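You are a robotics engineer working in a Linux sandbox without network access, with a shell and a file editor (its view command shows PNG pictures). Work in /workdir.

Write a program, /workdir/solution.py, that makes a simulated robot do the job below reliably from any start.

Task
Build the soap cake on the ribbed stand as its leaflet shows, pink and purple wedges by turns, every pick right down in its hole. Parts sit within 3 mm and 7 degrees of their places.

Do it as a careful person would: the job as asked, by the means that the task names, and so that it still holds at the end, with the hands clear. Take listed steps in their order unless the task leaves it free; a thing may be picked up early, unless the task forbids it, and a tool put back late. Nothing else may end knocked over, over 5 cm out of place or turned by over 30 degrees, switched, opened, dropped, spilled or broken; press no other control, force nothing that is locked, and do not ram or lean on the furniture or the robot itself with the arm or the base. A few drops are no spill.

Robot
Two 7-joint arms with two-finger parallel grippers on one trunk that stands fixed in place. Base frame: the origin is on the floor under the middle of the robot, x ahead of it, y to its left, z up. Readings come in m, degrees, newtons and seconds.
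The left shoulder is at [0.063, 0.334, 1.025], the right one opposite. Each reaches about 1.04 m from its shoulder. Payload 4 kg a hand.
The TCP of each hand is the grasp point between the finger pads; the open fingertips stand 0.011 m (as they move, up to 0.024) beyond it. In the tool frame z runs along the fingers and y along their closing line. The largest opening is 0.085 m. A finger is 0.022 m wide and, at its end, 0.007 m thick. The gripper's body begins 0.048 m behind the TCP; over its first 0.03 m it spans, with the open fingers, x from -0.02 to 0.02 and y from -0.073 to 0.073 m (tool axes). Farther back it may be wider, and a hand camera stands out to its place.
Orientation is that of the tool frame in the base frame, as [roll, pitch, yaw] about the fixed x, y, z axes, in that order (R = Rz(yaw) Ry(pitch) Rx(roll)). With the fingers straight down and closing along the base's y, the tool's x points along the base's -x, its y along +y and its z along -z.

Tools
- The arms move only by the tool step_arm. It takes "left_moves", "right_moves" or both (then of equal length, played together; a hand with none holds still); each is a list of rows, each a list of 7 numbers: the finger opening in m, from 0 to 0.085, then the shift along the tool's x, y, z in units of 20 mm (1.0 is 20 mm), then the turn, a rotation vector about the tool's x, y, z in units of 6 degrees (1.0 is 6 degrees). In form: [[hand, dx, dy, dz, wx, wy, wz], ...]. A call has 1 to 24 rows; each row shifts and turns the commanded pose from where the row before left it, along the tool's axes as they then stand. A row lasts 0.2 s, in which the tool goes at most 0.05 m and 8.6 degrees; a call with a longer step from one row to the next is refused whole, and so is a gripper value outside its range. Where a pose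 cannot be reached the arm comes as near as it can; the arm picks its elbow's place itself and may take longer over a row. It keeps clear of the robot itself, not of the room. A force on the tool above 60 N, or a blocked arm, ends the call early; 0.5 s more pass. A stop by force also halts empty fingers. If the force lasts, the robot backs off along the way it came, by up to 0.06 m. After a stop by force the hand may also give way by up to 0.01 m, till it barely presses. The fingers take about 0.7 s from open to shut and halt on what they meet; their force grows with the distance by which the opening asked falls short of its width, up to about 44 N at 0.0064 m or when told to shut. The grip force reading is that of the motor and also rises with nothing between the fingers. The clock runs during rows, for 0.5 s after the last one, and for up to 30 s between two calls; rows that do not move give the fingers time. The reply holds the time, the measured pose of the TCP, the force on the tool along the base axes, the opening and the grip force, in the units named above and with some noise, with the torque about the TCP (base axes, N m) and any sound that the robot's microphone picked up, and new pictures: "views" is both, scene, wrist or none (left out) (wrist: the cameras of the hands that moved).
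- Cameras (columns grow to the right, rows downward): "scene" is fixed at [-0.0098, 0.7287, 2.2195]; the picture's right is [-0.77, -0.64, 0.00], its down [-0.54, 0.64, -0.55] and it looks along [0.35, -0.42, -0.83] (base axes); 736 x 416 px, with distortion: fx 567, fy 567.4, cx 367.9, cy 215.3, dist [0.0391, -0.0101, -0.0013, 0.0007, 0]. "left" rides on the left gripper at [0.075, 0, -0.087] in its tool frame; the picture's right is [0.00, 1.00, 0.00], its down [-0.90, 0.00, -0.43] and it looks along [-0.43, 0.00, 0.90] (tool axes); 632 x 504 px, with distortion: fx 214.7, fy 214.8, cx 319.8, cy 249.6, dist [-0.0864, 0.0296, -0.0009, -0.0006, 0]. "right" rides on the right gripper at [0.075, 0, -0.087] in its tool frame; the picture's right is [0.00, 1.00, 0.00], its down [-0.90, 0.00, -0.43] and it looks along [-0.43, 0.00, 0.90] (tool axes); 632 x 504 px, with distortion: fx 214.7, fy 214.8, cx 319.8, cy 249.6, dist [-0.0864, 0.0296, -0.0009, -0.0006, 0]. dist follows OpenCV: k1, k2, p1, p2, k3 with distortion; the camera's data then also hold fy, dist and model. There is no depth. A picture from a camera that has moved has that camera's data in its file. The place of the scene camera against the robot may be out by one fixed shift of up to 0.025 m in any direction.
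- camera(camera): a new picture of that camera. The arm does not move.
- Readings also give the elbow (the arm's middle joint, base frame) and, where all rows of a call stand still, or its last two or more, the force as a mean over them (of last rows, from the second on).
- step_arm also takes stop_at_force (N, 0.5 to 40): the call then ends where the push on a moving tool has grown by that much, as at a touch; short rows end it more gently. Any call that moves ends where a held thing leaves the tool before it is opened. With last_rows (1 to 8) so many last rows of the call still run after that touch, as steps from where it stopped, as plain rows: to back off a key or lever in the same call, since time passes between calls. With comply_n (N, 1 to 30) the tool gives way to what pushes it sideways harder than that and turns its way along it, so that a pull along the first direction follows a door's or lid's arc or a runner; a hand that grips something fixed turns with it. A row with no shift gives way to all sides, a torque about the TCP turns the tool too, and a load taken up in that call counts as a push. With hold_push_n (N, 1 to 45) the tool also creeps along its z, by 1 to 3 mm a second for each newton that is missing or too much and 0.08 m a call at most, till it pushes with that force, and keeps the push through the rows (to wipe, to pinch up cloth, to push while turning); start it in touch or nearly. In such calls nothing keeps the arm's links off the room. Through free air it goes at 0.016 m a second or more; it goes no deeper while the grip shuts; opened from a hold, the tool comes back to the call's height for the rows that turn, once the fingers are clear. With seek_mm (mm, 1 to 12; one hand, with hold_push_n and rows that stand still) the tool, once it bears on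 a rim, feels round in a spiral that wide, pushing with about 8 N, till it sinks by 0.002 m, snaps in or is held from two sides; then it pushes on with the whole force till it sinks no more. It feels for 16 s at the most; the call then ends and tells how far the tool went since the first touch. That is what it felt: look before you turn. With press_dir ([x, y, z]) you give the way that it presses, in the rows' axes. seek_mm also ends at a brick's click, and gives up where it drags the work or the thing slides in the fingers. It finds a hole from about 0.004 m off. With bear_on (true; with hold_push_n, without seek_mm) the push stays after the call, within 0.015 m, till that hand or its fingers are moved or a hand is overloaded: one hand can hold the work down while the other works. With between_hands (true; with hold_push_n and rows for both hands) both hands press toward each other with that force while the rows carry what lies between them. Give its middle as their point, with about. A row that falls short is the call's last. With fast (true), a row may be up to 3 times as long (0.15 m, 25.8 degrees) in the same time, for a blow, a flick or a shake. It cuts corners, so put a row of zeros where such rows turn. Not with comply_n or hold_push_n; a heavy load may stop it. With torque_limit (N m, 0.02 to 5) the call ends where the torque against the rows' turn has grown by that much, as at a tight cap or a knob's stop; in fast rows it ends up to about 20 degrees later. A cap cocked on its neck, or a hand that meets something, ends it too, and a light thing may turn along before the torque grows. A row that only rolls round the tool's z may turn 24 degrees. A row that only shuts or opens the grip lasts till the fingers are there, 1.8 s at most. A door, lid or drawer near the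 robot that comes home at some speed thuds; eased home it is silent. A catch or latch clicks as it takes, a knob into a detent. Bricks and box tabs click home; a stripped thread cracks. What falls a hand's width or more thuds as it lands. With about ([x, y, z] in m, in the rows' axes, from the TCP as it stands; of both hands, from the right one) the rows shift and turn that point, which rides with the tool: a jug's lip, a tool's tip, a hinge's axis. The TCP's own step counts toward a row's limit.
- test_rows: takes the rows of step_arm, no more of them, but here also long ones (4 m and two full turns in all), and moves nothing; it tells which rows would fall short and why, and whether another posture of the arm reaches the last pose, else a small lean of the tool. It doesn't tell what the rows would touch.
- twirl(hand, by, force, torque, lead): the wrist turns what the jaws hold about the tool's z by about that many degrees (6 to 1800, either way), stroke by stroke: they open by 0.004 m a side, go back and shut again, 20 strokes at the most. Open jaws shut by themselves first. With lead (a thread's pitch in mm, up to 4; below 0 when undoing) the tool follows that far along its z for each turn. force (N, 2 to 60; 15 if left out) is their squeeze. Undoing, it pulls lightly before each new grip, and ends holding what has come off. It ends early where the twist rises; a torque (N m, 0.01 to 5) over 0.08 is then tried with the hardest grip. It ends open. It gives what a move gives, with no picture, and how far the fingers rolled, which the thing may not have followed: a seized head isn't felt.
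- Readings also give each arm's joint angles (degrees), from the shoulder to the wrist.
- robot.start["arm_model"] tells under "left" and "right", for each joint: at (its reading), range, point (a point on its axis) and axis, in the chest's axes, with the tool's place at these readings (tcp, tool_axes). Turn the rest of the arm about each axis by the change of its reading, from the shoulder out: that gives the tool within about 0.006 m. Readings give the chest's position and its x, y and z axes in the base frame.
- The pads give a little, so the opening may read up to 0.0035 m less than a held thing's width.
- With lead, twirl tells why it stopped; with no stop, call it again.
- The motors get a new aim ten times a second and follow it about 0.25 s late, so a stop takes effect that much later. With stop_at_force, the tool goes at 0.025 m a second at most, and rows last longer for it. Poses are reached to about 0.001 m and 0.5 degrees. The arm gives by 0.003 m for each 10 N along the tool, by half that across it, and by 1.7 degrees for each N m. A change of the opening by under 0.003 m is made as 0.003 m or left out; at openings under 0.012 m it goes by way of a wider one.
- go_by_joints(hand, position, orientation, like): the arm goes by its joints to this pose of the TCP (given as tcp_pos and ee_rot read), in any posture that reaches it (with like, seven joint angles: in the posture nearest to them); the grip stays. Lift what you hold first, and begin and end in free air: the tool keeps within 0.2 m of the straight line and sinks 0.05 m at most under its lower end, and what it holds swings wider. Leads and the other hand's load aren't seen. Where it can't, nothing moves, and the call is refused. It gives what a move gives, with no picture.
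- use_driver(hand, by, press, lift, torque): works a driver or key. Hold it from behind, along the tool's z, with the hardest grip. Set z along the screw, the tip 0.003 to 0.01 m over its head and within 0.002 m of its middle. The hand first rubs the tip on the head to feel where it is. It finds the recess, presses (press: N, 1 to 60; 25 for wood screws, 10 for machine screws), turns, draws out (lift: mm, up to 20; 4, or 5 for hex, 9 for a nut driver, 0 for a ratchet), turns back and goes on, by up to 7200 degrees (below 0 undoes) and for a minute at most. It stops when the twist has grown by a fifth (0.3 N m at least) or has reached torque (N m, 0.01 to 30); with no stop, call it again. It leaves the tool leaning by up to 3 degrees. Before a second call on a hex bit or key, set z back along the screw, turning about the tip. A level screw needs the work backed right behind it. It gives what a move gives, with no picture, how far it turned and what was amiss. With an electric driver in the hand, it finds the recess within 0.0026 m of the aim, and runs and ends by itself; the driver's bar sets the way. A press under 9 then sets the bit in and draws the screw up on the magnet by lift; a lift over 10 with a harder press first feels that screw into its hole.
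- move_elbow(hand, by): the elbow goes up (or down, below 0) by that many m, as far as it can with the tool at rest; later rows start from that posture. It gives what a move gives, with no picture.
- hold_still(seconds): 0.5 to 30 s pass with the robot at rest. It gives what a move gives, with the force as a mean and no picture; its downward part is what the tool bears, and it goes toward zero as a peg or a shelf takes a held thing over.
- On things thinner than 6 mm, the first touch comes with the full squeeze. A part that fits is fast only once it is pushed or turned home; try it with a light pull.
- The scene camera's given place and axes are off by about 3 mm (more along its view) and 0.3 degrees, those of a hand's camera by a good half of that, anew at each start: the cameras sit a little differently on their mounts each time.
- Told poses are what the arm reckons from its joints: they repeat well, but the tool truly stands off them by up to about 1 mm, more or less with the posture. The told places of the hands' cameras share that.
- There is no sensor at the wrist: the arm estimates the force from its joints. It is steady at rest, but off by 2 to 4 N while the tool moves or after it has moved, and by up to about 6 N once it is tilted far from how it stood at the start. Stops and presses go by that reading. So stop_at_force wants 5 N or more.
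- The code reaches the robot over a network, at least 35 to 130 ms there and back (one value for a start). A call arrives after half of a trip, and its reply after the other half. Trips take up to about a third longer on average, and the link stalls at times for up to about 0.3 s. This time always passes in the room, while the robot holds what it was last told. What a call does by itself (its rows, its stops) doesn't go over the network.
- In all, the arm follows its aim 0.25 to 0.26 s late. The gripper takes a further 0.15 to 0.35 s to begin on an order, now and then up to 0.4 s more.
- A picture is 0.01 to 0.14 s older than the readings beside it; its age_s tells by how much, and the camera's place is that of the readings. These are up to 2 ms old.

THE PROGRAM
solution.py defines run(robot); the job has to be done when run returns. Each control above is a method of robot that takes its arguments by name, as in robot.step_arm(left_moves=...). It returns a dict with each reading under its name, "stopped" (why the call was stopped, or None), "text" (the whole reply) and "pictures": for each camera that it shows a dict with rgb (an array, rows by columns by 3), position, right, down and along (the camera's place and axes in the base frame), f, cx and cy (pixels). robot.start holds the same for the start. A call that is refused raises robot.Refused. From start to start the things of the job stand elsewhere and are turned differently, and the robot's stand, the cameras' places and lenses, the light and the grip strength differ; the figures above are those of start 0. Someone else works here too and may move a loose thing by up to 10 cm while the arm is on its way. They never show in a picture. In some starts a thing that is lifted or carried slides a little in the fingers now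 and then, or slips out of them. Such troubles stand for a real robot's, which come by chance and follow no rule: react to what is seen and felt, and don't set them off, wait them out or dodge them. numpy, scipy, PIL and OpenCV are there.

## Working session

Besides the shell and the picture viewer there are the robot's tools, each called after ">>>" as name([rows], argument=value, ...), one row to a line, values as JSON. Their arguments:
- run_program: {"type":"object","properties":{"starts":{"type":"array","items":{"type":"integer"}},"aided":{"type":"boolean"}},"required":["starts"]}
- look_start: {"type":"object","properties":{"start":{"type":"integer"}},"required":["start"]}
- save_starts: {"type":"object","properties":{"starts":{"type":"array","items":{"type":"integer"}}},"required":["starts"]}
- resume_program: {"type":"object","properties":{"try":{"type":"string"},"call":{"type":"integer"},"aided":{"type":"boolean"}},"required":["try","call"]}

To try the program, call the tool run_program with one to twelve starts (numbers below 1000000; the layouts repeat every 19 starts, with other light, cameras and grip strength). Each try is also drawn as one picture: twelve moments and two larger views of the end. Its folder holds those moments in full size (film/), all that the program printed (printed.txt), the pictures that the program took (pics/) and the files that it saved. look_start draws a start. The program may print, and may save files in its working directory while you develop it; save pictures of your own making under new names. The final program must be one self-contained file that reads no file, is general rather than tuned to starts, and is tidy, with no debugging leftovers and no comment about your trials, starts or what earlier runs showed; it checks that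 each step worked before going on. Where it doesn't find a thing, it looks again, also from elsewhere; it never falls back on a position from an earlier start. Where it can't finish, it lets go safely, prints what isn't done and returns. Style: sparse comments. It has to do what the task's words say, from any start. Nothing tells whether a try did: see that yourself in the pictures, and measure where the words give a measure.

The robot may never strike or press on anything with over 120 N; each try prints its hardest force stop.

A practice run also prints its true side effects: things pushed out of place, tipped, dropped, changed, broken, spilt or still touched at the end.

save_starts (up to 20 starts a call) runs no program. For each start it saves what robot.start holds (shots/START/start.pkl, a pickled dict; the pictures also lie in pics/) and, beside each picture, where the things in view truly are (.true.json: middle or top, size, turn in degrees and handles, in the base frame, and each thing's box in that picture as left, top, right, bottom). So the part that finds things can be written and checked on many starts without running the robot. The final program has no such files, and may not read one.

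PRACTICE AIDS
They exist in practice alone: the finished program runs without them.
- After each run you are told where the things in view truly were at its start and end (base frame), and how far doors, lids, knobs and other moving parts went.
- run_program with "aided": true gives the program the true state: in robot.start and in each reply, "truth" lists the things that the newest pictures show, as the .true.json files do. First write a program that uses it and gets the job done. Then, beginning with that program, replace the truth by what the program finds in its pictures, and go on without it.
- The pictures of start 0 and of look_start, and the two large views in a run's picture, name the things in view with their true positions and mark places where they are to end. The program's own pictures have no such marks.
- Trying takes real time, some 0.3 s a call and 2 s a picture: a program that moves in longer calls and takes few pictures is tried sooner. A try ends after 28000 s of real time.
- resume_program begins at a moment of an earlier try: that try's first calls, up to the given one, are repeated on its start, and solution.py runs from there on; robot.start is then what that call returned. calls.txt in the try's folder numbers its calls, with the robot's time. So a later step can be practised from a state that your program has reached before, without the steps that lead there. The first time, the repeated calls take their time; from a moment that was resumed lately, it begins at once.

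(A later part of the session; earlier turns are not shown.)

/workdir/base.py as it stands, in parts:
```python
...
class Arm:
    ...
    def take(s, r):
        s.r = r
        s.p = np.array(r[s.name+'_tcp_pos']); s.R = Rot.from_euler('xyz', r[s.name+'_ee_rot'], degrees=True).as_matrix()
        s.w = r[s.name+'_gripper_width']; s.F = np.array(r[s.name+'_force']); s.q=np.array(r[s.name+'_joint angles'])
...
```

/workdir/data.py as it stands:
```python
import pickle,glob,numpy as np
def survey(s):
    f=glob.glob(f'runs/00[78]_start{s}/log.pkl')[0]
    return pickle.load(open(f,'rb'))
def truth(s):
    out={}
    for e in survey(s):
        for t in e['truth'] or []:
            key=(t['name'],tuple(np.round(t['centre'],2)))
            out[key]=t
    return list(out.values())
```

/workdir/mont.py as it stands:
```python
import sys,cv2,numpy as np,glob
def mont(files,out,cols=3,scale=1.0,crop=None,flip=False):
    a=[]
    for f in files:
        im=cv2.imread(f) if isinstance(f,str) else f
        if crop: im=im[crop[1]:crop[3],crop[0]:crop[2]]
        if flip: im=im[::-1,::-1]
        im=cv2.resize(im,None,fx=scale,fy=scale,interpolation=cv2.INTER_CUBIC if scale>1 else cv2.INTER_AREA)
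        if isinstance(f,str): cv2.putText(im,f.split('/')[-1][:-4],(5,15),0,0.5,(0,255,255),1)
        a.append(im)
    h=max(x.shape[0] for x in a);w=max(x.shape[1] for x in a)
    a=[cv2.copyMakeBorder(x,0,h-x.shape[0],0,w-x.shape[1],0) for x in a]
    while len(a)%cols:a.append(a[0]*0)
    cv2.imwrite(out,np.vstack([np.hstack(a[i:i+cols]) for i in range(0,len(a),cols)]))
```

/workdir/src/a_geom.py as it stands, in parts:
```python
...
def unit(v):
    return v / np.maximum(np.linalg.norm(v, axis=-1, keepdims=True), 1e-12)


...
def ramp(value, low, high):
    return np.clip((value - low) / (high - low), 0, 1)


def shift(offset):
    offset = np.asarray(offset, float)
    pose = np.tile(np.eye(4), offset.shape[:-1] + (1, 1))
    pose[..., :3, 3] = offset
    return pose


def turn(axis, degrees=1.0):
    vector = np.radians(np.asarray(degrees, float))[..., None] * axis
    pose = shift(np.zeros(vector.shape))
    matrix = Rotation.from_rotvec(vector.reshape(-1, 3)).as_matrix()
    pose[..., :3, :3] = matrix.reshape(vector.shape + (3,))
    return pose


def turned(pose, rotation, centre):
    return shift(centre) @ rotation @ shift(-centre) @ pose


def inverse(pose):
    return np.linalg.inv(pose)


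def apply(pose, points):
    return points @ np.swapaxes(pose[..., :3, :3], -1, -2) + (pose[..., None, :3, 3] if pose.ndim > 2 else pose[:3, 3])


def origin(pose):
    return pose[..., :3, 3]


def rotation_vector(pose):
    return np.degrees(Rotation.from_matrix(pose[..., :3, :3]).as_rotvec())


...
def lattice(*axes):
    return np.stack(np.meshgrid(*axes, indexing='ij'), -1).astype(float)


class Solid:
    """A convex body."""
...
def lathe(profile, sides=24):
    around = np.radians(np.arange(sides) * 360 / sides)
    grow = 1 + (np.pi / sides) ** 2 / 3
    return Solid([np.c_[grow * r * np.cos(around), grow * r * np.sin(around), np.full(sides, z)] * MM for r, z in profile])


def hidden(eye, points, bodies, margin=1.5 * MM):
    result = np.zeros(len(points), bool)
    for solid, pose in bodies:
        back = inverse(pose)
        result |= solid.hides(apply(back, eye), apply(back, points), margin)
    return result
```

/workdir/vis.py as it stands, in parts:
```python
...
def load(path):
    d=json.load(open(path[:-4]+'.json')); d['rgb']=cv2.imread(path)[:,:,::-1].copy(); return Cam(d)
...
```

View /workdir/v/a.png

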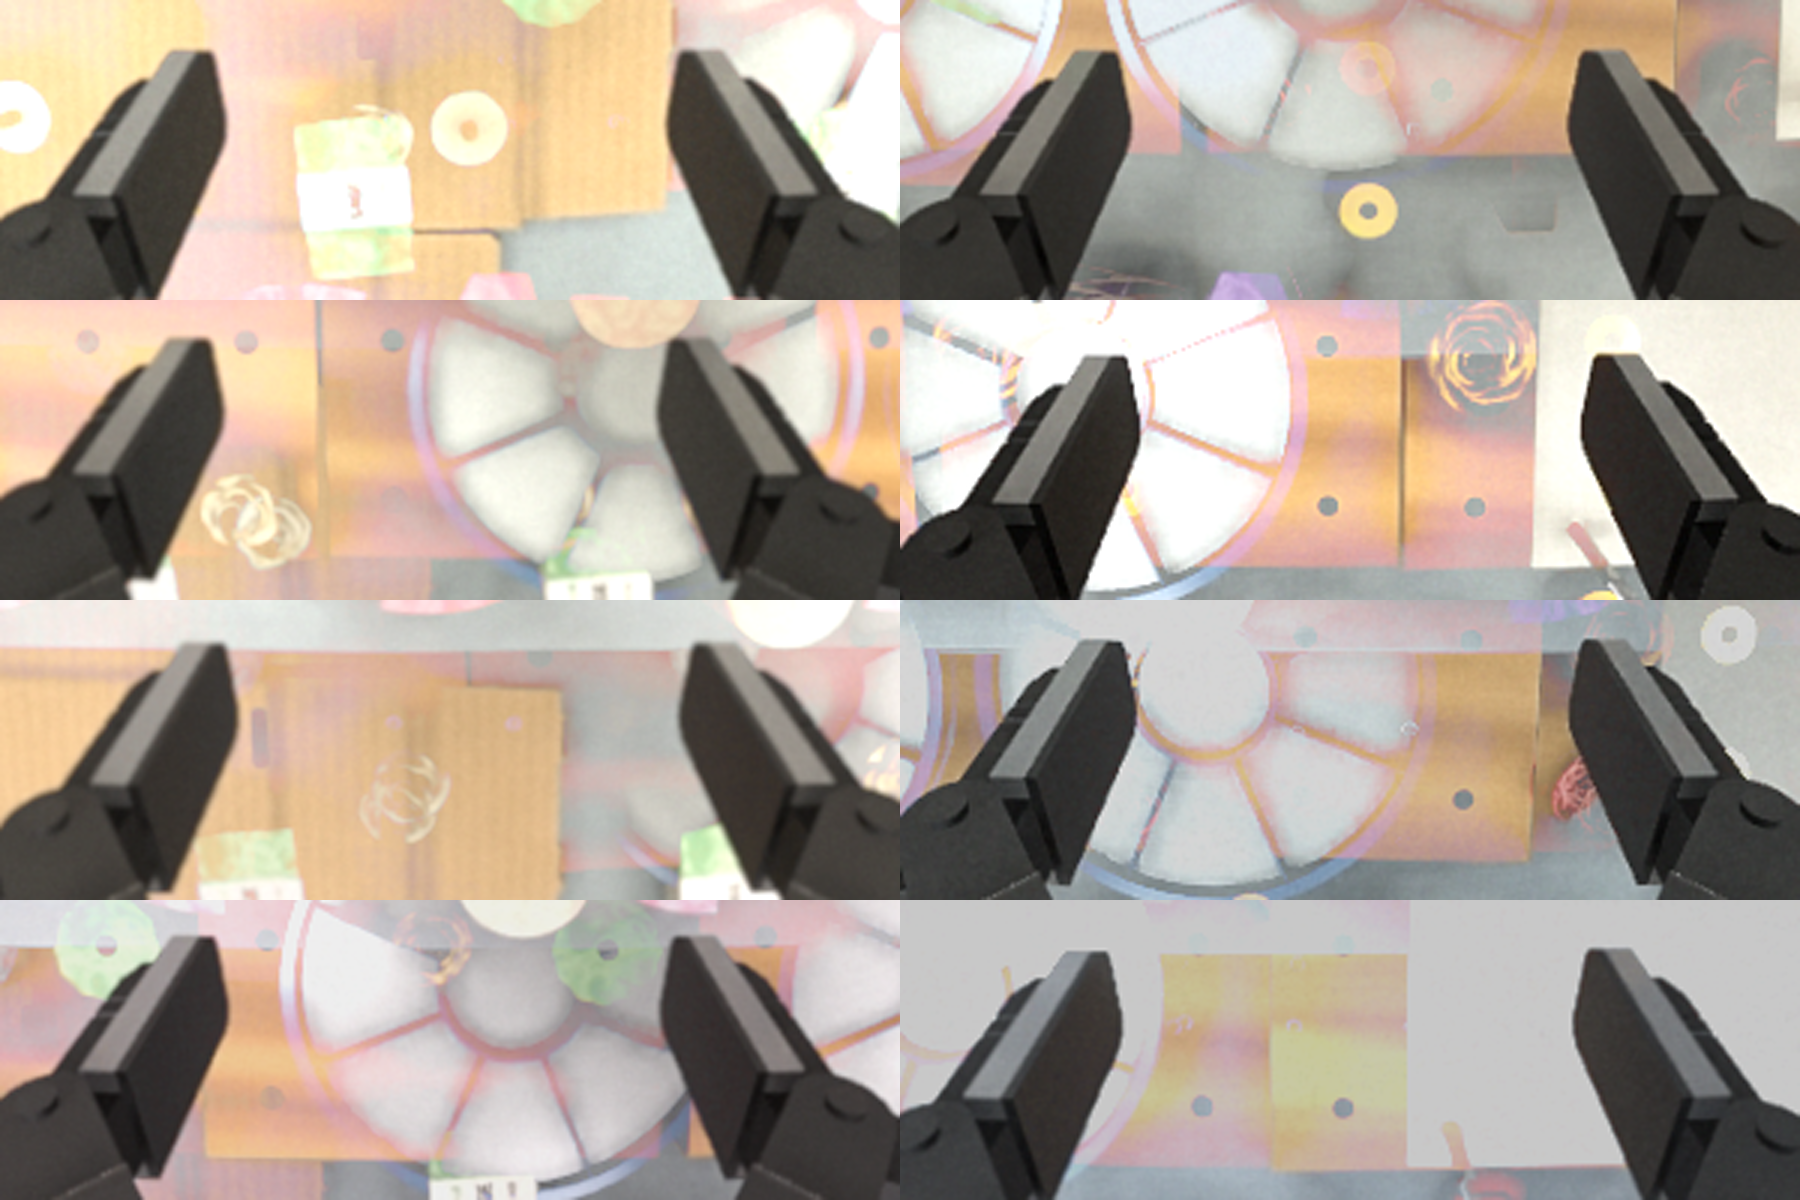

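```bash
cd /workdir && cat > src/b_shapes.py <<'E'


# ---------------------------------------------------------------- the things of the job and the hand

BENCH = 0.74
STAND_HEIGHT = 32 * MM
CELL_RADIUS = 57 * MM
STEM_LENGTH = 12 * MM
STEM = lathe([(1.25, -12), (2.75, -8), (2.75, 0)], 10)


class Kind:
    """A sort of thing. Its frame lies in the middle of its underside, with z up."""

    def __init__(self, name, colour, body, width=0.0, stem=False, hole=False, spins=True):
        self.name, self.colour, self.body, self.width = name, colour, body, width * MM
        self.stem, self.hole, self.spins = stem, hole, spins
        self.height = body.points[:, 2].max()
        self.solids = [body] + [STEM] * stem
        self.marks = [(body, colour)]
        if hole:
            self.marks.append((lathe([(3.2, self.height / MM), (3.2, self.height / MM + 0.05)], 12), 'dark'))


class Thing:
    def __init__(self, kind, pose, score=1.0):
        self.kind, self.pose, self.score = kind, pose, score

    @property
    def bodies(self):
        return [(solid, self.pose) for solid in self.kind.solids]

    @property
    def middle(self):
        return apply(self.pose, self.kind.body.centre)


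def bodies_of(things):
    return [body for thing in things for body in thing.bodies]


def wedge_body():
    arc = np.radians(np.linspace(-21, 21, 7))
    corners = np.r_[np.c_[80 * np.cos(arc) - 57, 80 * np.sin(arc)], [[-27, 10.5], [-27, -10.5]]]
    return Solid([np.c_[corners, np.full(len(corners), z)] * MM for z in (0, 45)])


def stand_kind():
    kind = Kind('stand', 'blue', lathe([(88, -32), (88, 4)], 32))
    rib = box((28.5, 81.5), (-1, 1), (0, 4))
    kind.marks = [(lathe([(88, 0), (88, 4)], 64), 'blue'), (lathe([(28.5, 0), (28.5, 4)]), 'blue')]
    kind.marks += [(Solid(apply(turn(Z, 22.5 + 45 * cell), rib.points)), 'blue') for cell in range(8)]
    return kind


PEONY = [(15.5, 0), (16.2, 4), (16.2, 10), (13, 15), (8, 18)]
PINK = Kind('pink wedge', 'pink', wedge_body(), 50, hole=True, spins=False)
PURPLE = Kind('purple wedge', 'purple', wedge_body(), 50, hole=True, spins=False)
CREAM = Kind('cream peony', 'cream', lathe(PEONY, 16), 32.4, stem=True)
RED = Kind('red peony', 'red', lathe(PEONY, 16), 32.4, stem=True)
CORE = Kind('tall round soap', 'ivory', lathe([(25, 0), (25, 75)]), 50, hole=True)
GREEN = Kind('fluted green soap', 'green', lathe([(21.5, 0), (21.5, 18)]), 44, stem=True, hole=True)
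YELLOW = Kind('big yellow peony', 'yellow', lathe(np.array(PEONY) * 44 / 32, 16), 44, stem=True)
BOARD = Kind('board', 'wood', box((-50, 50), (-80, 80), (0, 18)))
STAND = stand_kind()
COUNTS = {CORE: 1, PINK: 4, PURPLE: 4, GREEN: 1, YELLOW: 1, RED: 4, CREAM: 4}

OPEN = 85 * MM
MOUNT = shift([75 * MM, 0, -87 * MM]) @ turn(Y, -25.6) @ turn(Z, 90)


def tip_reach(opening):
    """How far the fingertips stand beyond the TCP."""
    return np.sqrt(0.0571 ** 2 - (opening / 2 - 0.0049) ** 2) - 0.032


@lru_cache(maxsize=None)
def hand_boxes(opening):
    """The two pads, then the rest of the fingers, then the hand's body, in the tool frame."""
    gap, tip = opening / MM / 2, tip_reach(opening) / MM
    finger = [((-11, 11), (gap, gap + 7.5), (tip - 37.5, tip)),
              ((-11, 11), (gap, gap + 13.5), (tip - 37.5, tip - 7)),
              ((-15, 15), (gap + 2, gap + 26), (tip - 48, tip - 33)),
              ((-20, 20), (gap - 4, gap + 38), (tip - 64, tip - 44)),
              ((-20, 20), (0, 73), (-100, tip - 64))]
    boxes = [(x, (side * y[0], side * y[1]), z) for x, y, z in finger for side in (-1, 1)]
    return boxes + [((-38, 38), (-40, 40), (-150, -90)), ((-58, -33), (-20, 20), (-122, -85)),
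                    ((58, 100), (-22, 22), (-118, -84)), ((-45, 75), (-45, 45), (-200, -150))]


@lru_cache(maxsize=None)
def finger_solids(opening):
    return [box(*limits) for limits in hand_boxes(opening)[:10]]


@lru_cache(maxsize=None)
def hand_points(opening):
    points = []
    for index, limits in enumerate(hand_boxes(opening)):
        spacing = 5 if index < 4 else 14
        grid = lattice(*[np.linspace(a, b, int(abs(b - a) / spacing) + 2) for a, b in limits])
        shell = np.ones(grid.shape[:3], bool)
        shell[1:-1, 1:-1, :-1] = False
        points.append(grid[shell] * MM)
    return np.concatenate(points)
E
cat > src/c_vision.py <<'E'


# ---------------------------------------------------------------- pictures

# Against the bench's tint: hue and its leeway (degrees), least and most saturation, how far glare counts.
COLOURS = {'pink': (17, 10, 0.12, 0.65, 0.7), 'purple': (-42, 22, 0.10, 0.6, 0.4), 'cream': (62, 12, 0.09, 0.34, 0.8),
           'red': (28, 8, 0.42, 3.0, 0.0), 'ivory': (52, 12, 0.09, 0.36, 0.8), 'green': (133, 25, 0.09, 0.5, 0.6),
           'yellow': (79, 7, 0.7, 4.0, 0.0), 'blue': (237, 20, 0.10, 0.6, 0.0), 'wood': (67, 11, 0.4, 0.8, 0.0)}


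class View:
    """A picture with the place of its camera and of the fingers that stand in it."""

    def __init__(self, picture, tool, mount, opening, tint=None):
        self.tool, self.pose, self.opening = tool, tool @ mount, round(opening, 3)
        self.focus = np.array([picture['f'], picture.get('fy', picture['f'])])
        self.centre = np.array([picture['cx'], picture['cy']])
        self.dist = np.asarray(picture.get('dist', np.zeros(5)), float)
        self.rgb = cv2.GaussianBlur(np.asarray(picture['rgb'], np.float32), (0, 0), 0.6) + 4
        self.tint, self.level = self.bench_colour(tint)
        self.shares = {}

    @property
    def eye(self):
        return origin(self.pose)

    def moved(self, motion):
        other = copy.copy(self)
        other.tool, other.pose = motion @ self.tool, motion @ self.pose
        return other

    def project(self, points):
        local = (points - self.eye) @ self.pose[:3, :3]
        flat = local[..., :2] / np.maximum(local[..., 2:], 1e-4)
        x, y = np.clip(flat[..., 0], -3, 3), np.clip(flat[..., 1], -3, 3)
        k1, k2, p1, p2, k3 = self.dist
        r2 = x * x + y * y
        gain = np.maximum(1 + r2 * (k1 + r2 * (k2 + r2 * k3)), 0.6)
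        bent = [x * gain + 2 * p1 * x * y + p2 * (r2 + 2 * x * x), y * gain + p1 * (r2 + 2 * y * y) + 2 * p2 * x * y]
        return np.stack(bent, -1) * self.focus + self.centre

    @cached_property
    def free(self):
        """The pixels that the camera's own fingers leave clear."""
        mask = np.ones(self.rgb.shape[:2], np.float32)
        for solid in finger_solids(self.opening):
            ends = solid.points[:, None] + np.linspace(0, 1, 4)[:, None, None, None] * (solid.points - solid.points[:, None])
            pixels = self.project(apply(self.tool, ends.reshape(-1, 3)))
            cv2.fillConvexPoly(mask, cv2.convexHull(pixels.round().astype(np.int32)), 0)
        mask[:3] = mask[-3:] = mask[:, :3] = mask[:, -3:] = 0
        return cv2.erode(mask, np.ones((5, 5)))

    def sample(self, image, pixels):
        grid = np.atleast_3d(pixels.reshape(len(pixels), -1, 2)).astype(np.float32)
        return cv2.remap(image, grid, None, cv2.INTER_LINEAR).reshape(pixels.shape[:-1] + image.shape[2:])

    def shows(self, points):
        return self.sample(self.free, self.project(points)) > 0.99

    def bench_colour(self, tint):
        points = lattice(np.arange(0.53, 0.9, 0.01), np.arange(-0.5, 0.5, 0.01), [BENCH]).reshape(-1, 3)
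        colour = np.log(self.sample(self.rgb, self.project(points))[self.shows(points)].reshape(-1, 3))
        level = colour.mean(1)
        chroma = colour - level[:, None]
        guess = np.zeros(3) if tint is None else tint
        for leeway in (0.15, 0.08, 0.05, 0.04):
            alike = np.linalg.norm(chroma - guess, axis=1) < leeway
            if alike.sum() < 30:
                return guess, np.log(np.median(self.rgb))
            if tint is None:
                guess = np.median(chroma[alike], 0)
        return guess, np.median(level[alike])

    def tones(self, rgb):
        """Redness, yellowness and brightness, each against the bench."""
        r, g, b = np.moveaxis(np.log(np.maximum(rgb, 1)) - (self.tint + self.level).astype(np.float32), -1, 0)
        return r - g, (r + g) / 2 - b, (r + g + b) / 3

    def likeness(self, rgb, colour):
        red, yellow, light = self.tones(rgb)
        saturation = np.hypot(red, yellow)
        glare = np.maximum(ramp(light, 0.15, 0.28), ramp(rgb.min(-1), 239, 252))
        if colour == 'bench':
            return ramp(saturation, 0.09, 0.06) * (1 - glare) * ramp(light, -1.0, -0.8)
        hue, leeway, low, high, glare_share = COLOURS[colour]
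        cos, sin = np.cos(np.radians(hue)), np.sin(np.radians(hue))
        along, across = red * cos + yellow * sin, yellow * cos - red * sin
        match = ramp(abs(across) / (0.02 + np.radians(leeway) * abs(along)), 1.5, 0.8)
        match = match * ramp(along, 0.6 * low, low) * ramp(along, 1.25 * high, high) * ramp(light, -1.5, -1.1)
        return np.maximum(match, glare_share * glare * ramp(saturation, 0.2, 0.14))

    def share(self, colour):
        if colour not in self.shares:
            self.shares[colour] = self.likeness(self.rgb, colour).astype(np.float32)
        return self.shares[colour]

    def outline(self, solid, pose, spacing=3.0):
        """Points on the body's outline, with their pixels and outward normals."""
        corners = apply(pose, solid.points)
        local = (corners - self.eye) @ self.pose[:3, :3]
        if local[:, 2].min() < 0.015:
            return np.zeros((0, 3)), np.zeros((0, 2)), np.zeros((0, 2))
        flat = (local[:, :2] / local[:, 2:] * self.focus).astype(np.float32)
        order = cv2.convexHull(flat, returnPoints=False).ravel()
        order = np.append(order, order[0])
        length = np.r_[0, np.cumsum(np.linalg.norm(np.diff(flat[order], axis=0), axis=1))]
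        count = int(np.clip(length[-1] / spacing, 16, 120))
        place = np.interp((np.arange(count) + 0.5) / count * length[-1], length, np.arange(len(order)))
        side = np.diff(corners[order], axis=0)[place.astype(int)]
        points = corners[order][place.astype(int)] + side * (place % 1)[:, None]
        pixels, ahead = self.project(np.stack([points, points + 0.01 * side]))
        return points, pixels, unit(ahead - pixels)[:, ::-1] * (1, -1)

    def edges(self, pixels, normals, colour, reach):
        """Along each normal: the offset of the likeliest edge of that colour, and its quality."""
        steps = np.arange(-reach - 3, reach + 3.1, 0.5)
        line = pixels[:, None] + steps[:, None] * normals[:, None]
        rgb = self.sample(self.rgb, line)
        change = (rgb[:, 8:-4] - rgb[:, 4:-8]) / ((rgb[:, 8:-4] + rgb[:, 4:-8]).mean(-1, keepdims=True) / 2 + 8)
        if colour == 'dark':
            slope = (rgb[:, 8:-4] - rgb[:, 4:-8]).mean(-1)
            quality = ramp(change.mean(-1), 0.05, 0.3)
        else:
            step = (rgb[:, 8:-4] - rgb[:, 4:-8]) / np.exp(self.tint + self.level)
            grey = step.mean(-1)
            slope = np.sqrt(np.sum((step - grey[..., None]) ** 2, -1) + (0.3 * grey) ** 2)
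            share = self.sample(self.share(colour), line)
            inner = np.maximum(share[:, :-12], share[:, 3:-9])
            outer = np.minimum(share[:, 12:], share[:, 9:-3])
            quality = ramp(inner - outer, 0.05, 0.6) * ramp(slope, 0.005, 0.04)
        before, here, after = slope[:, :-2], slope[:, 1:-1], slope[:, 2:]
        quality = quality[:, 1:-1] * ((here >= before) & (here > after))
        offsets = steps[7:-7] + 0.25 * np.clip((after - before) / np.maximum(2 * here - before - after, 1e-6), -1, 1)
        merit = quality * np.sqrt(np.maximum(here, 0)) * np.exp(-0.5 * (offsets / reach) ** 2)
        best = np.arange(len(pixels)), merit.argmax(1)
        return offsets[best], quality[best]


def fit(views, marks, pose, leeway, blockers=(), reaches=(6, 4, 3, 2, 2), axes=np.eye(3)):
    """Lays the marks' outlines on the pictures. Leeway: three shifts (mm) and three turns (degrees) along the axes.

    Returns the pose and, for each mark, the share of its visible outline that was found."""
    start, hub = pose, marks[0][0].centre
    scale = np.r_[np.full(3, MM), np.full(3, np.radians(1))] * leeway
    for reach in reaches:
        centre = apply(pose, hub)
        away = np.r_[(centre - apply(start, hub)) @ axes, np.radians(rotation_vector(pose @ inverse(start))) @ axes]
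        matrix, vector = np.eye(6), -away / scale
        found, seen = np.zeros(len(marks)), np.zeros(len(marks))
        for view in views:
            for index, (solid, colour) in enumerate(marks):
                points, pixels, normals = view.outline(solid, pose)
                if not len(points):
                    continue
                clear = (view.sample(view.free, pixels) > 0.99) & ~hidden(view.eye, points, blockers)
                if index and colour == 'dark' != marks[0][1]:
                    clear &= ~hidden(view.eye, points, [(marks[0][0], pose)], -0.3 * MM)
                if not clear.any():
                    continue
                points, pixels, normals = points[clear], pixels[clear], normals[clear]
                offset, quality = view.edges(pixels, normals, colour, reach)
                slope = np.sum((view.project(points + 1e-4 * np.eye(3)[:, None]) - pixels) * normals, -1).T / 1e-4
                rows = np.c_[slope @ axes, np.cross(points - centre, slope) @ axes] * scale
                weight = 0.3 * quality / (1 + (offset / (0.4 * reach)) ** 2)
                matrix += rows.T @ (rows * weight[:, None])
                vector += rows.T @ (offset * weight)
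                found[index] += np.sum(quality * np.exp(-0.5 * offset ** 2))
                seen[index] += len(points)
        step = np.linalg.solve(matrix, vector) * scale
        pose = shift(axes @ step[:3]) @ turned(pose, turn(axes @ np.degrees(step[3:])), centre)
    return pose, found / np.maximum(seen, 8)


def find_mount(views):
    """Where the camera truly sits, from the outline of the open fingers."""
    view = views[0].moved(inverse(views[0].tool))
    view.rgb = np.max([each.rgb for each in views], 0)
    view.free = np.ones_like(view.free)
    view.free[int(view.project(np.array([-11, 0, -20]) * MM)[1]):] = 0
    pads = [(solid, 'dark') for solid in finger_solids(OPEN)[:2]]
    pose, found = fit([view], pads, np.eye(4), (3, 3, 3, 0.15, 0.15, 0.3), reaches=(8, 6, 4, 3, 2, 2), axes=view.pose[:3, :3])
    return inverse(pose) @ view.pose if found.min() > 0.2 else view.pose
E
cat > dev.py <<'E'
import glob,pickle,time,sys
for f in sorted(glob.glob('/workdir/src/[a-y]_*.py')): exec(compile(open(f).read(),f,'exec'))
from data import survey,truth
from mont import mont
np.set_printoptions(precision=4,suppress=True,linewidth=170)
def tool_of(read,name):
    T=shift(read[name+'_tcp_pos']); T[:3,:3]=Rotation.from_euler('xyz',read[name+'_ee_rot'],degrees=True).as_matrix(); return T
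def views_of(s,cal=True):
    out=[]
    L=survey(s)[2:]
    for name in('left','right'):
        E=[e for e in L if e['name']==name]
        V=[View(e['pic'],tool_of(e['read'],name),MOUNT,0.085) for e in E]
        tint=np.median([v.tint for v in V],0); M=find_mount(V) if cal else MOUNT
        out+=[View(e['pic'],tool_of(e['read'],name),M,0.085,tint) for e in E]
    return out
def draw(view,items,centre=None,half=50,zoom=4,edges=False,gain=True):
    im=view.rgb*(160/np.exp(view.level) if gain else 1)
    im=np.clip(im,0,255).astype(np.uint8)[:,:,::-1]
    if centre is None: o=np.zeros(2); im=cv2.resize(im,None,fx=zoom,fy=zoom,interpolation=cv2.INTER_CUBIC)
    else:
        o=view.project(centre).round()-half
        im=cv2.warpAffine(np.ascontiguousarray(im),np.array([[zoom,0,-(o[0]-.5)*zoom-.5],[0,zoom,-(o[1]-.5)*zoom-.5]]),(2*half*zoom,2*half*zoom),flags=cv2.INTER_CUBIC)
    im=np.ascontiguousarray(im)
    for marks,pose in items:
        for solid,col in marks:
            P,uv,n=view.outline(solid,pose)
            if not len(P): continue
            for p in (uv-o+.5)*zoom-.5: cv2.circle(im,tuple(np.round(p).astype(int).tolist()),1 if zoom>1 else 0,(255,0,0),-1)
            if edges:
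                d,q=view.edges(uv,n,col,3)
                for p,qq in zip((uv+n*d[:,None]-o+.5)*zoom-.5,q):
                    if qq>0.2: cv2.circle(im,tuple(np.round(p).astype(int).tolist()),1,(0,int(255*qq),255-int(255*qq)),-1)
    return im
E
cat > t1.py <<'E'
from dev import *
D=[];TM=[]
for s in range(19):
    L=survey(s)[2:]
    for name in('left','right'):
        E=[e for e in L if e['name']==name]
        V=[View(e['pic'],tool_of(e['read'],name),MOUNT,0.085) for e in E]
        M=find_mount(V); D.append(np.r_[(origin(M)-origin(MOUNT))/MM,rotation_vector(inverse(MOUNT)@M)])
        for e in E:
            p=e['pic'];C=shift(p['position']);C[:3,:3]=np.array([p['right'],p['down'],p['along']]).T
            m=inverse(tool_of(e['read'],name))@C;TM.append(np.r_[(origin(m)-origin(MOUNT))/MM,rotation_vector(inverse(MOUNT)@m)])
D=np.array(D);print(D.mean(0),D.std(0));print(D[:6]);print('told',np.mean(TM,0),np.std(TM,0))
v=V[4].moved(inverse(V[4].tool));v.pose=M
a=draw(v,[([(s,'dark') for s in finger_solids(OPEN)[:2]],np.eye(4))],np.array([0,0.045,0.]),50,5,True)
b=np.clip(v.rgb*(0.5+0.5*v.free[...,None]),0,255).astype(np.uint8)[:,:,::-1]
f='runs/009_start2/pics/010_left'
import json
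d=json.load(open(f+'.json'));d['rgb']=cv2.imread(f+'.png')[:,:,::-1]
w=View(d,turn(X,180),MOUNT,0.0324,np.zeros(3));c=np.clip(w.rgb+60*(1-w.free[...,None])*[1,0,0],0,255).astype(np.uint8)[:,:,::-1]
mont([a,np.clip(v.rgb+60*(1-v.free[...,None])*[1,0,0],0,255).astype(np.uint8)[:,:,::-1],c],'v/a.png',3)
E
python t1.py
```

```text
[-0.5371  0.0305 -0.9003 -0.0006  0.0023  0.0144] [1.1491 1.0176 1.2761 0.0031 0.0054 0.0365]
[[ 1.4672  0.8983 -0.9641 -0.0016  0.0016 -0.0306]
 [-1.8318  1.7235 -0.3361  0.0062  0.0024  0.0453]
 [-0.2346  1.5964 -2.4803 -0.0019  0.0074  0.0055]
 [ 0.0378  0.319  -0.0616 -0.0019  0.0038  0.0193]
 [-1.0041  0.6941 -1.6295 -0.0049 -0.0029 -0.0359]
 [-0.235   0.2122 -0.1125 -0.0004  0.0016  0.0288]]
told [-0.048  -0.1849  0.311   0.1337  0.0112  0.0063] [0.6952 0.7299 0.5078 0.0491 0.0473 0.0511]
```

View /workdir/v/a.png

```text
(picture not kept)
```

```bash
cd /workdir && ls src && cat > t2.py <<'E'
from dev import *
from scipy.optimize import minimize
VS=[]
for s in range(19):
    L=survey(s)[2:]
    for name in('left','right'):
        E=[e for e in L if e['name']==name]
        V=[View(e['pic'],tool_of(e['read'],name),MOUNT,0.085) for e in E]
        view=V[0].moved(inverse(V[0].tool)); view.rgb=np.max([each.rgb for each in V],0); view.free=np.ones_like(view.free)
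        view.free[int(view.project(np.array([-11,0,-20])*MM)[1]):]=0
        VS.append(view)
print([ (v.focus[0],*v.centre) for v in VS[:6]])
def run(tip,hx,th,gap=42.5):
    pads=[(box((-hx,hx),(s*gap,s*(gap+th)),(tip-37.5,tip)),'dark') for s in(-1,1)]
    D=[];F=[]
    for v in VS:
        pose,found=fit([v],pads,np.eye(4),(3,3,3,0.15,0.15,0.3),reaches=(8,6,4,3,2,2),axes=v.pose[:3,:3])
        M=inverse(pose)@v.pose;D.append((origin(M)-origin(MOUNT))/MM);F.append(found.mean())
    print(tip,hx,th,np.mean(D,0),np.std(D,0),np.mean(F).round(3),np.min(F).round(3)); return pads,pose
for tip in (4,6,8,9):
    for hx in (10,11): pads,pose=run(tip,hx,7.5)
pads,pose=run(8,10,7.5)
v=VS[-1]
mont([draw(v,[(pads,pose)],np.array([0,y,0.]),50,6,True) for y in(-0.045,0.045)],'v/a.png',2)
E
python t2.py
```

```text
a_geom.py
b_shapes.py
c_vision.py
[(np.float64(214.7), np.float64(319.8), np.float64(249.6)), (np.float64(214.7), np.float64(319.8), np.float64(249.6)), (np.float64(214.7), np.float64(319.8), np.float64(249.6)), (np.float64(214.7), np.float64(319.8), np.float64(249.6)), (np.float64(214.7), np.float64(319.8), np.float64(249.6)), (np.float64(214.7), np.float64(319.8), np.float64(249.6))]
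4 10 7.5 [ 0.0122 -0.1206 -4.4091] [1.1306 0.6457 2.2764] 0.449 0.155
4 11 7.5 [-1.0068 -0.0045 -2.7358] [0.9156 0.8189 1.1511] 0.348 0.236
6 10 7.5 [-0.0647 -0.0388 -4.054 ] [0.9776 0.8143 1.6953] 0.5 0.224
6 11 7.5 [-0.7633  0.0141 -2.649 ] [1.0149 0.8981 1.1389] 0.376 0.269
8 10 7.5 [ 0.0724  0.0502 -2.5062] [1.0494 0.945  1.6475] 0.521 0.308
8 11 7.5 [-0.6104  0.0621 -2.2168] [1.1892 0.9806 1.0339] 0.413 0.289
9 10 7.5 [ 0.2074  0.056  -1.7793] [1.1576 0.9977 1.4915] 0.519 0.326
9 11 7.5 [-0.6159  0.0513 -1.8469] [1.1792 0.987  1.2896] 0.422 0.27
8 10 7.5 [ 0.0724  0.0502 -2.5062] [1.0494 0.945  1.6475] 0.521 0.308
```

View /workdir/v/a.png

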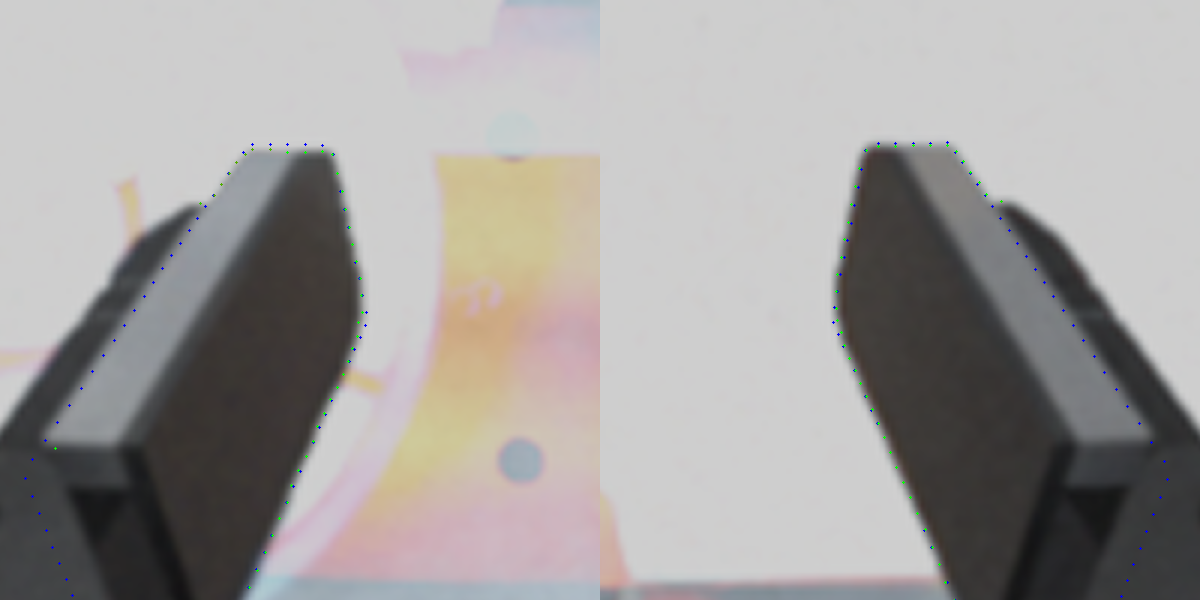

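```bash
cd /workdir && python - <<'E'
import re
s=open('t2.py').read()
s=s[:s.index('print([')]+'''
def run(tip,hx,r,th=7.5,gap=42.5,rot=(0.2,0.2,0.5)):
    a=np.radians(np.linspace(0,90,5))
    xz=[(sx*(hx-r+r*np.cos(t)),tip-r+r*np.sin(t)) for sx in(-1,1) for t in a]+[(-hx,tip-37.5),(hx,tip-37.5)]
    pads=[(Solid([np.array([x,s*y,z])*MM for x,z in xz for y in(gap,gap+th)]),'dark') for s in(-1,1)]
    D=[];F=[]
    for v in VS:
        pose,found=fit([v],pads,np.eye(4),(3,3,3,*rot),reaches=(8,6,4,3,2,2),axes=v.pose[:3,:3])
        M=inverse(pose)@v.pose;D.append(np.r_[(origin(M)-origin(MOUNT))/MM,rotation_vector(inverse(MOUNT)@M)]);F.append(found.mean())
    print(tip,hx,r,th,np.mean(D,0).round(2),np.std(D,0).round(2),np.mean(F).round(3),np.min(F).round(3)); return pads,pose
for tip in (10,11):
  for hx in (10,10.5,11):
    for r in (3,5): pads,pose=run(tip,hx,r)
pads,pose=run(11,10.5,4)
v=VS[-1]
mont([draw(v,[(pads,pose)],np.array([0,y,0.]),50,6,True) for y in(-0.045,0.045)],'v/a.png',2)
'''
open('t2.py','w').write(s)
E
python t2.py
```

```text
10 10 3 7.5 [ 0.01  0.08 -1.87 -0.01  0.01  0.03] [1.12 0.97 1.44 0.01 0.01 0.15] 0.527 0.349
10 10 5 7.5 [-0.12  0.09 -2.78 -0.01  0.01  0.06] [1.05 0.93 1.32 0.01 0.01 0.12] 0.501 0.339
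10 10.5 3 7.5 [-0.15  0.08 -1.23  0.01  0.01  0.04] [1.2  1.02 1.52 0.   0.01 0.12] 0.541 0.299
10 10.5 5 7.5 [-0.3   0.09 -2.04 -0.    0.01  0.04] [1.13 0.95 1.45 0.01 0.01 0.1 ] 0.521 0.285
10 11 3 7.5 [-0.46  0.08 -0.84  0.01  0.01  0.04] [1.25 0.99 1.43 0.01 0.01 0.08] 0.477 0.311
10 11 5 7.5 [-0.59  0.08 -1.32  0.01  0.01  0.04] [1.24 1.01 1.63 0.   0.01 0.08] 0.518 0.312
11 10 3 7.5 [ 0.11  0.11 -1.1  -0.01  0.01  0.03] [1.23 0.95 1.52 0.01 0.01 0.15] 0.528 0.371
11 10 5 7.5 [-0.01  0.08 -2.15 -0.01  0.01  0.03] [1.13 0.94 1.45 0.01 0.01 0.13] 0.512 0.316
11 10.5 3 7.5 [-0.07  0.1  -0.38  0.01  0.01  0.04] [1.29 1.02 1.6  0.   0.01 0.13] 0.542 0.311
11 10.5 5 7.5 [-0.23  0.1  -1.23  0.    0.01  0.04] [1.19 0.97 1.45 0.01 0.01 0.12] 0.526 0.329
11 11 3 7.5 [-0.43  0.08 -0.15  0.01  0.    0.05] [1.3  1.04 1.49 0.01 0.01 0.07] 0.475 0.331
11 11 5 7.5 [-0.51  0.07 -0.48  0.01  0.01  0.04] [1.28 1.05 1.7  0.01 0.01 0.11] 0.518 0.307
11 10.5 4 7.5 [-0.16  0.1  -0.76  0.    0.01  0.04] [1.22 0.99 1.52 0.01 0.01 0.13] 0.534 0.346
```

View /workdir/v/a.png

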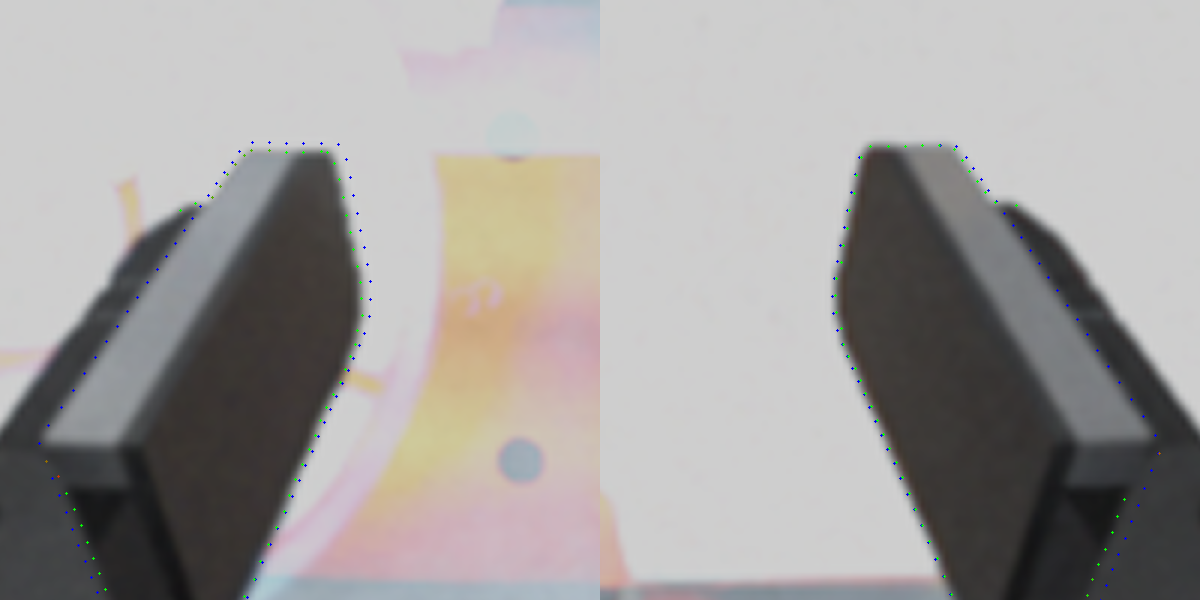

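```bash
cd /workdir && cat > t2.py <<'E'
from dev import *
VS=[]
for s in range(19):
    L=survey(s)[2:]
    for name in('left','right'):
        E=[e for e in L if e['name']==name]
        V=[View(e['pic'],tool_of(e['read'],name),MOUNT,0.085) for e in E[3:]]
        V=[v.moved(inverse(v.tool)) for v in V]
        for v in V: v.free=np.ones((1,1),np.float32) if 0 else FREE if 'FREE' in dir() else (FREE:=np.ones(v.rgb.shape[:2],np.float32))
        for v in V: v.rgb=v.rgb[:360].copy()
        VS.append(V)
def run(tip,hx,r,th=7.5,gap=42.5,rot=(0.2,0.2,0.5),pick=slice(None)):
    a=np.radians(np.linspace(0,90,5))
    xz=[(sx*(hx-r+r*np.cos(t)),tip-r+r*np.sin(t)) for sx in(-1,1) for t in a]+[(-hx,tip-37.5),(hx,tip-37.5)]
    pads=[(Solid([np.array([x,s*y,z])*MM for x,z in xz for y in(gap,gap+th)]),'dark') for s in(-1,1)]
    bl=[(box((-20,20),(s*48,s*80),(-60,2)),np.eye(4)) for s in(-1,1)]+[(box((-20,15),(-80,80),(-30,-24)),np.eye(4))]
    D=[];F=[]
    for V in VS:
        v=V[0]
        pose,found=fit(V[pick],pads,np.eye(4),(3,3,3,*rot),bl,reaches=(8,6,4,3,2,2),axes=v.pose[:3,:3])
        M=inverse(pose)@v.pose;D.append(np.r_[(origin(M)-origin(MOUNT))/MM,rotation_vector(inverse(MOUNT)@M)]);F.append(found.mean())
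    print(tip,hx,r,th,np.mean(D,0).round(2),np.std(D,0).round(2),np.mean(F).round(3),np.min(F).round(3)); return pads,pose,np.array(D)
for tip,hx,r in ((11,11,3),(11,10.5,3),(11,10,3),(10,10.5,3),(11,10.5,4),(11,10.5,2)): pads,pose,D=run(tip,hx,r)
_,_,A=run(11,10.5,3,pick=slice(0,1));_,_,B=run(11,10.5,3,pick=slice(2,3));print('between pictures',(A-B).std(0))
pads,pose,D=run(11,10.5,3)
mont([draw(VS[-1][0],[(pads,pose)],np.array([0,y,0.]),50,6,True) for y in(-0.045,0.045)],'v/a.png',2)
# edge profile symmetry
for k in (0,6,10,18,19):
    v=VS[k][0];u,w=v.project(np.array([0,-0.0425,0.011])).round().astype(int)
    print(k,v.rgb[w,u-7:u+8].mean(-1).round())
E
python t2.py
```

```text
11 11 3 7.5 [ 0.35  0.13 -0.29  0.    0.   -0.01] [1.34 1.15 1.8  0.   0.01 0.07] 0.84 0.647
11 10.5 3 7.5 [-0.08  0.14 -0.35  0.    0.   -0.01] [1.33 1.15 1.83 0.   0.01 0.07] 0.874 0.689
11 10 3 7.5 [-0.39  0.13 -0.49  0.    0.   -0.01] [1.3  1.15 1.86 0.   0.01 0.07] 0.881 0.688
10 10.5 3 7.5 [-0.09  0.13 -1.33  0.    0.   -0.  ] [1.33 1.15 1.83 0.   0.01 0.07] 0.874 0.688
11 10.5 4 7.5 [-0.42  0.13 -0.48  0.    0.   -0.01] [1.31 1.15 1.84 0.   0.01 0.07] 0.884 0.69
11 10.5 2 7.5 [ 0.33  0.13 -0.28  0.    0.   -0.01] [1.34 1.15 1.79 0.   0.01 0.07] 0.849 0.663
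11 10.5 3 7.5 [-0.08  0.14 -0.33  0.    0.   -0.01] [1.27 1.13 1.77 0.   0.01 0.05] 0.872 0.715
11 10.5 3 7.5 [-0.05  0.16 -0.38  0.    0.    0.  ] [1.34 1.18 1.82 0.   0.01 0.05] 0.899 0.643
between pictures [0.2884 0.2095 0.3841 0.0007 0.0026 0.0449]
11 10.5 3 7.5 [-0.08  0.14 -0.35  0.    0.   -0.01] [1.33 1.15 1.83 0.   0.01 0.07] 0.874 0.689
0 [ 63.  64.  65.  64.  64.  65.  73.  93. 110. 120. 125. 130. 137. 144. 147.]
6 [ 59.  61.  61.  58.  61.  88. 135. 177. 196. 201. 201. 201. 200. 199. 198.]
10 [ 59.  60.  60.  64.  86. 133. 181. 208. 215. 215. 215. 215. 216. 216. 215.]
18 [ 48.  49.  49.  49.  49.  50.  50.  50.  59.  90. 131. 159. 168. 170. 169.]
19 [ 64.  65.  63.  64.  65.  66.  69.  70.  73. 103. 140. 211. 251. 257. 258.]
```

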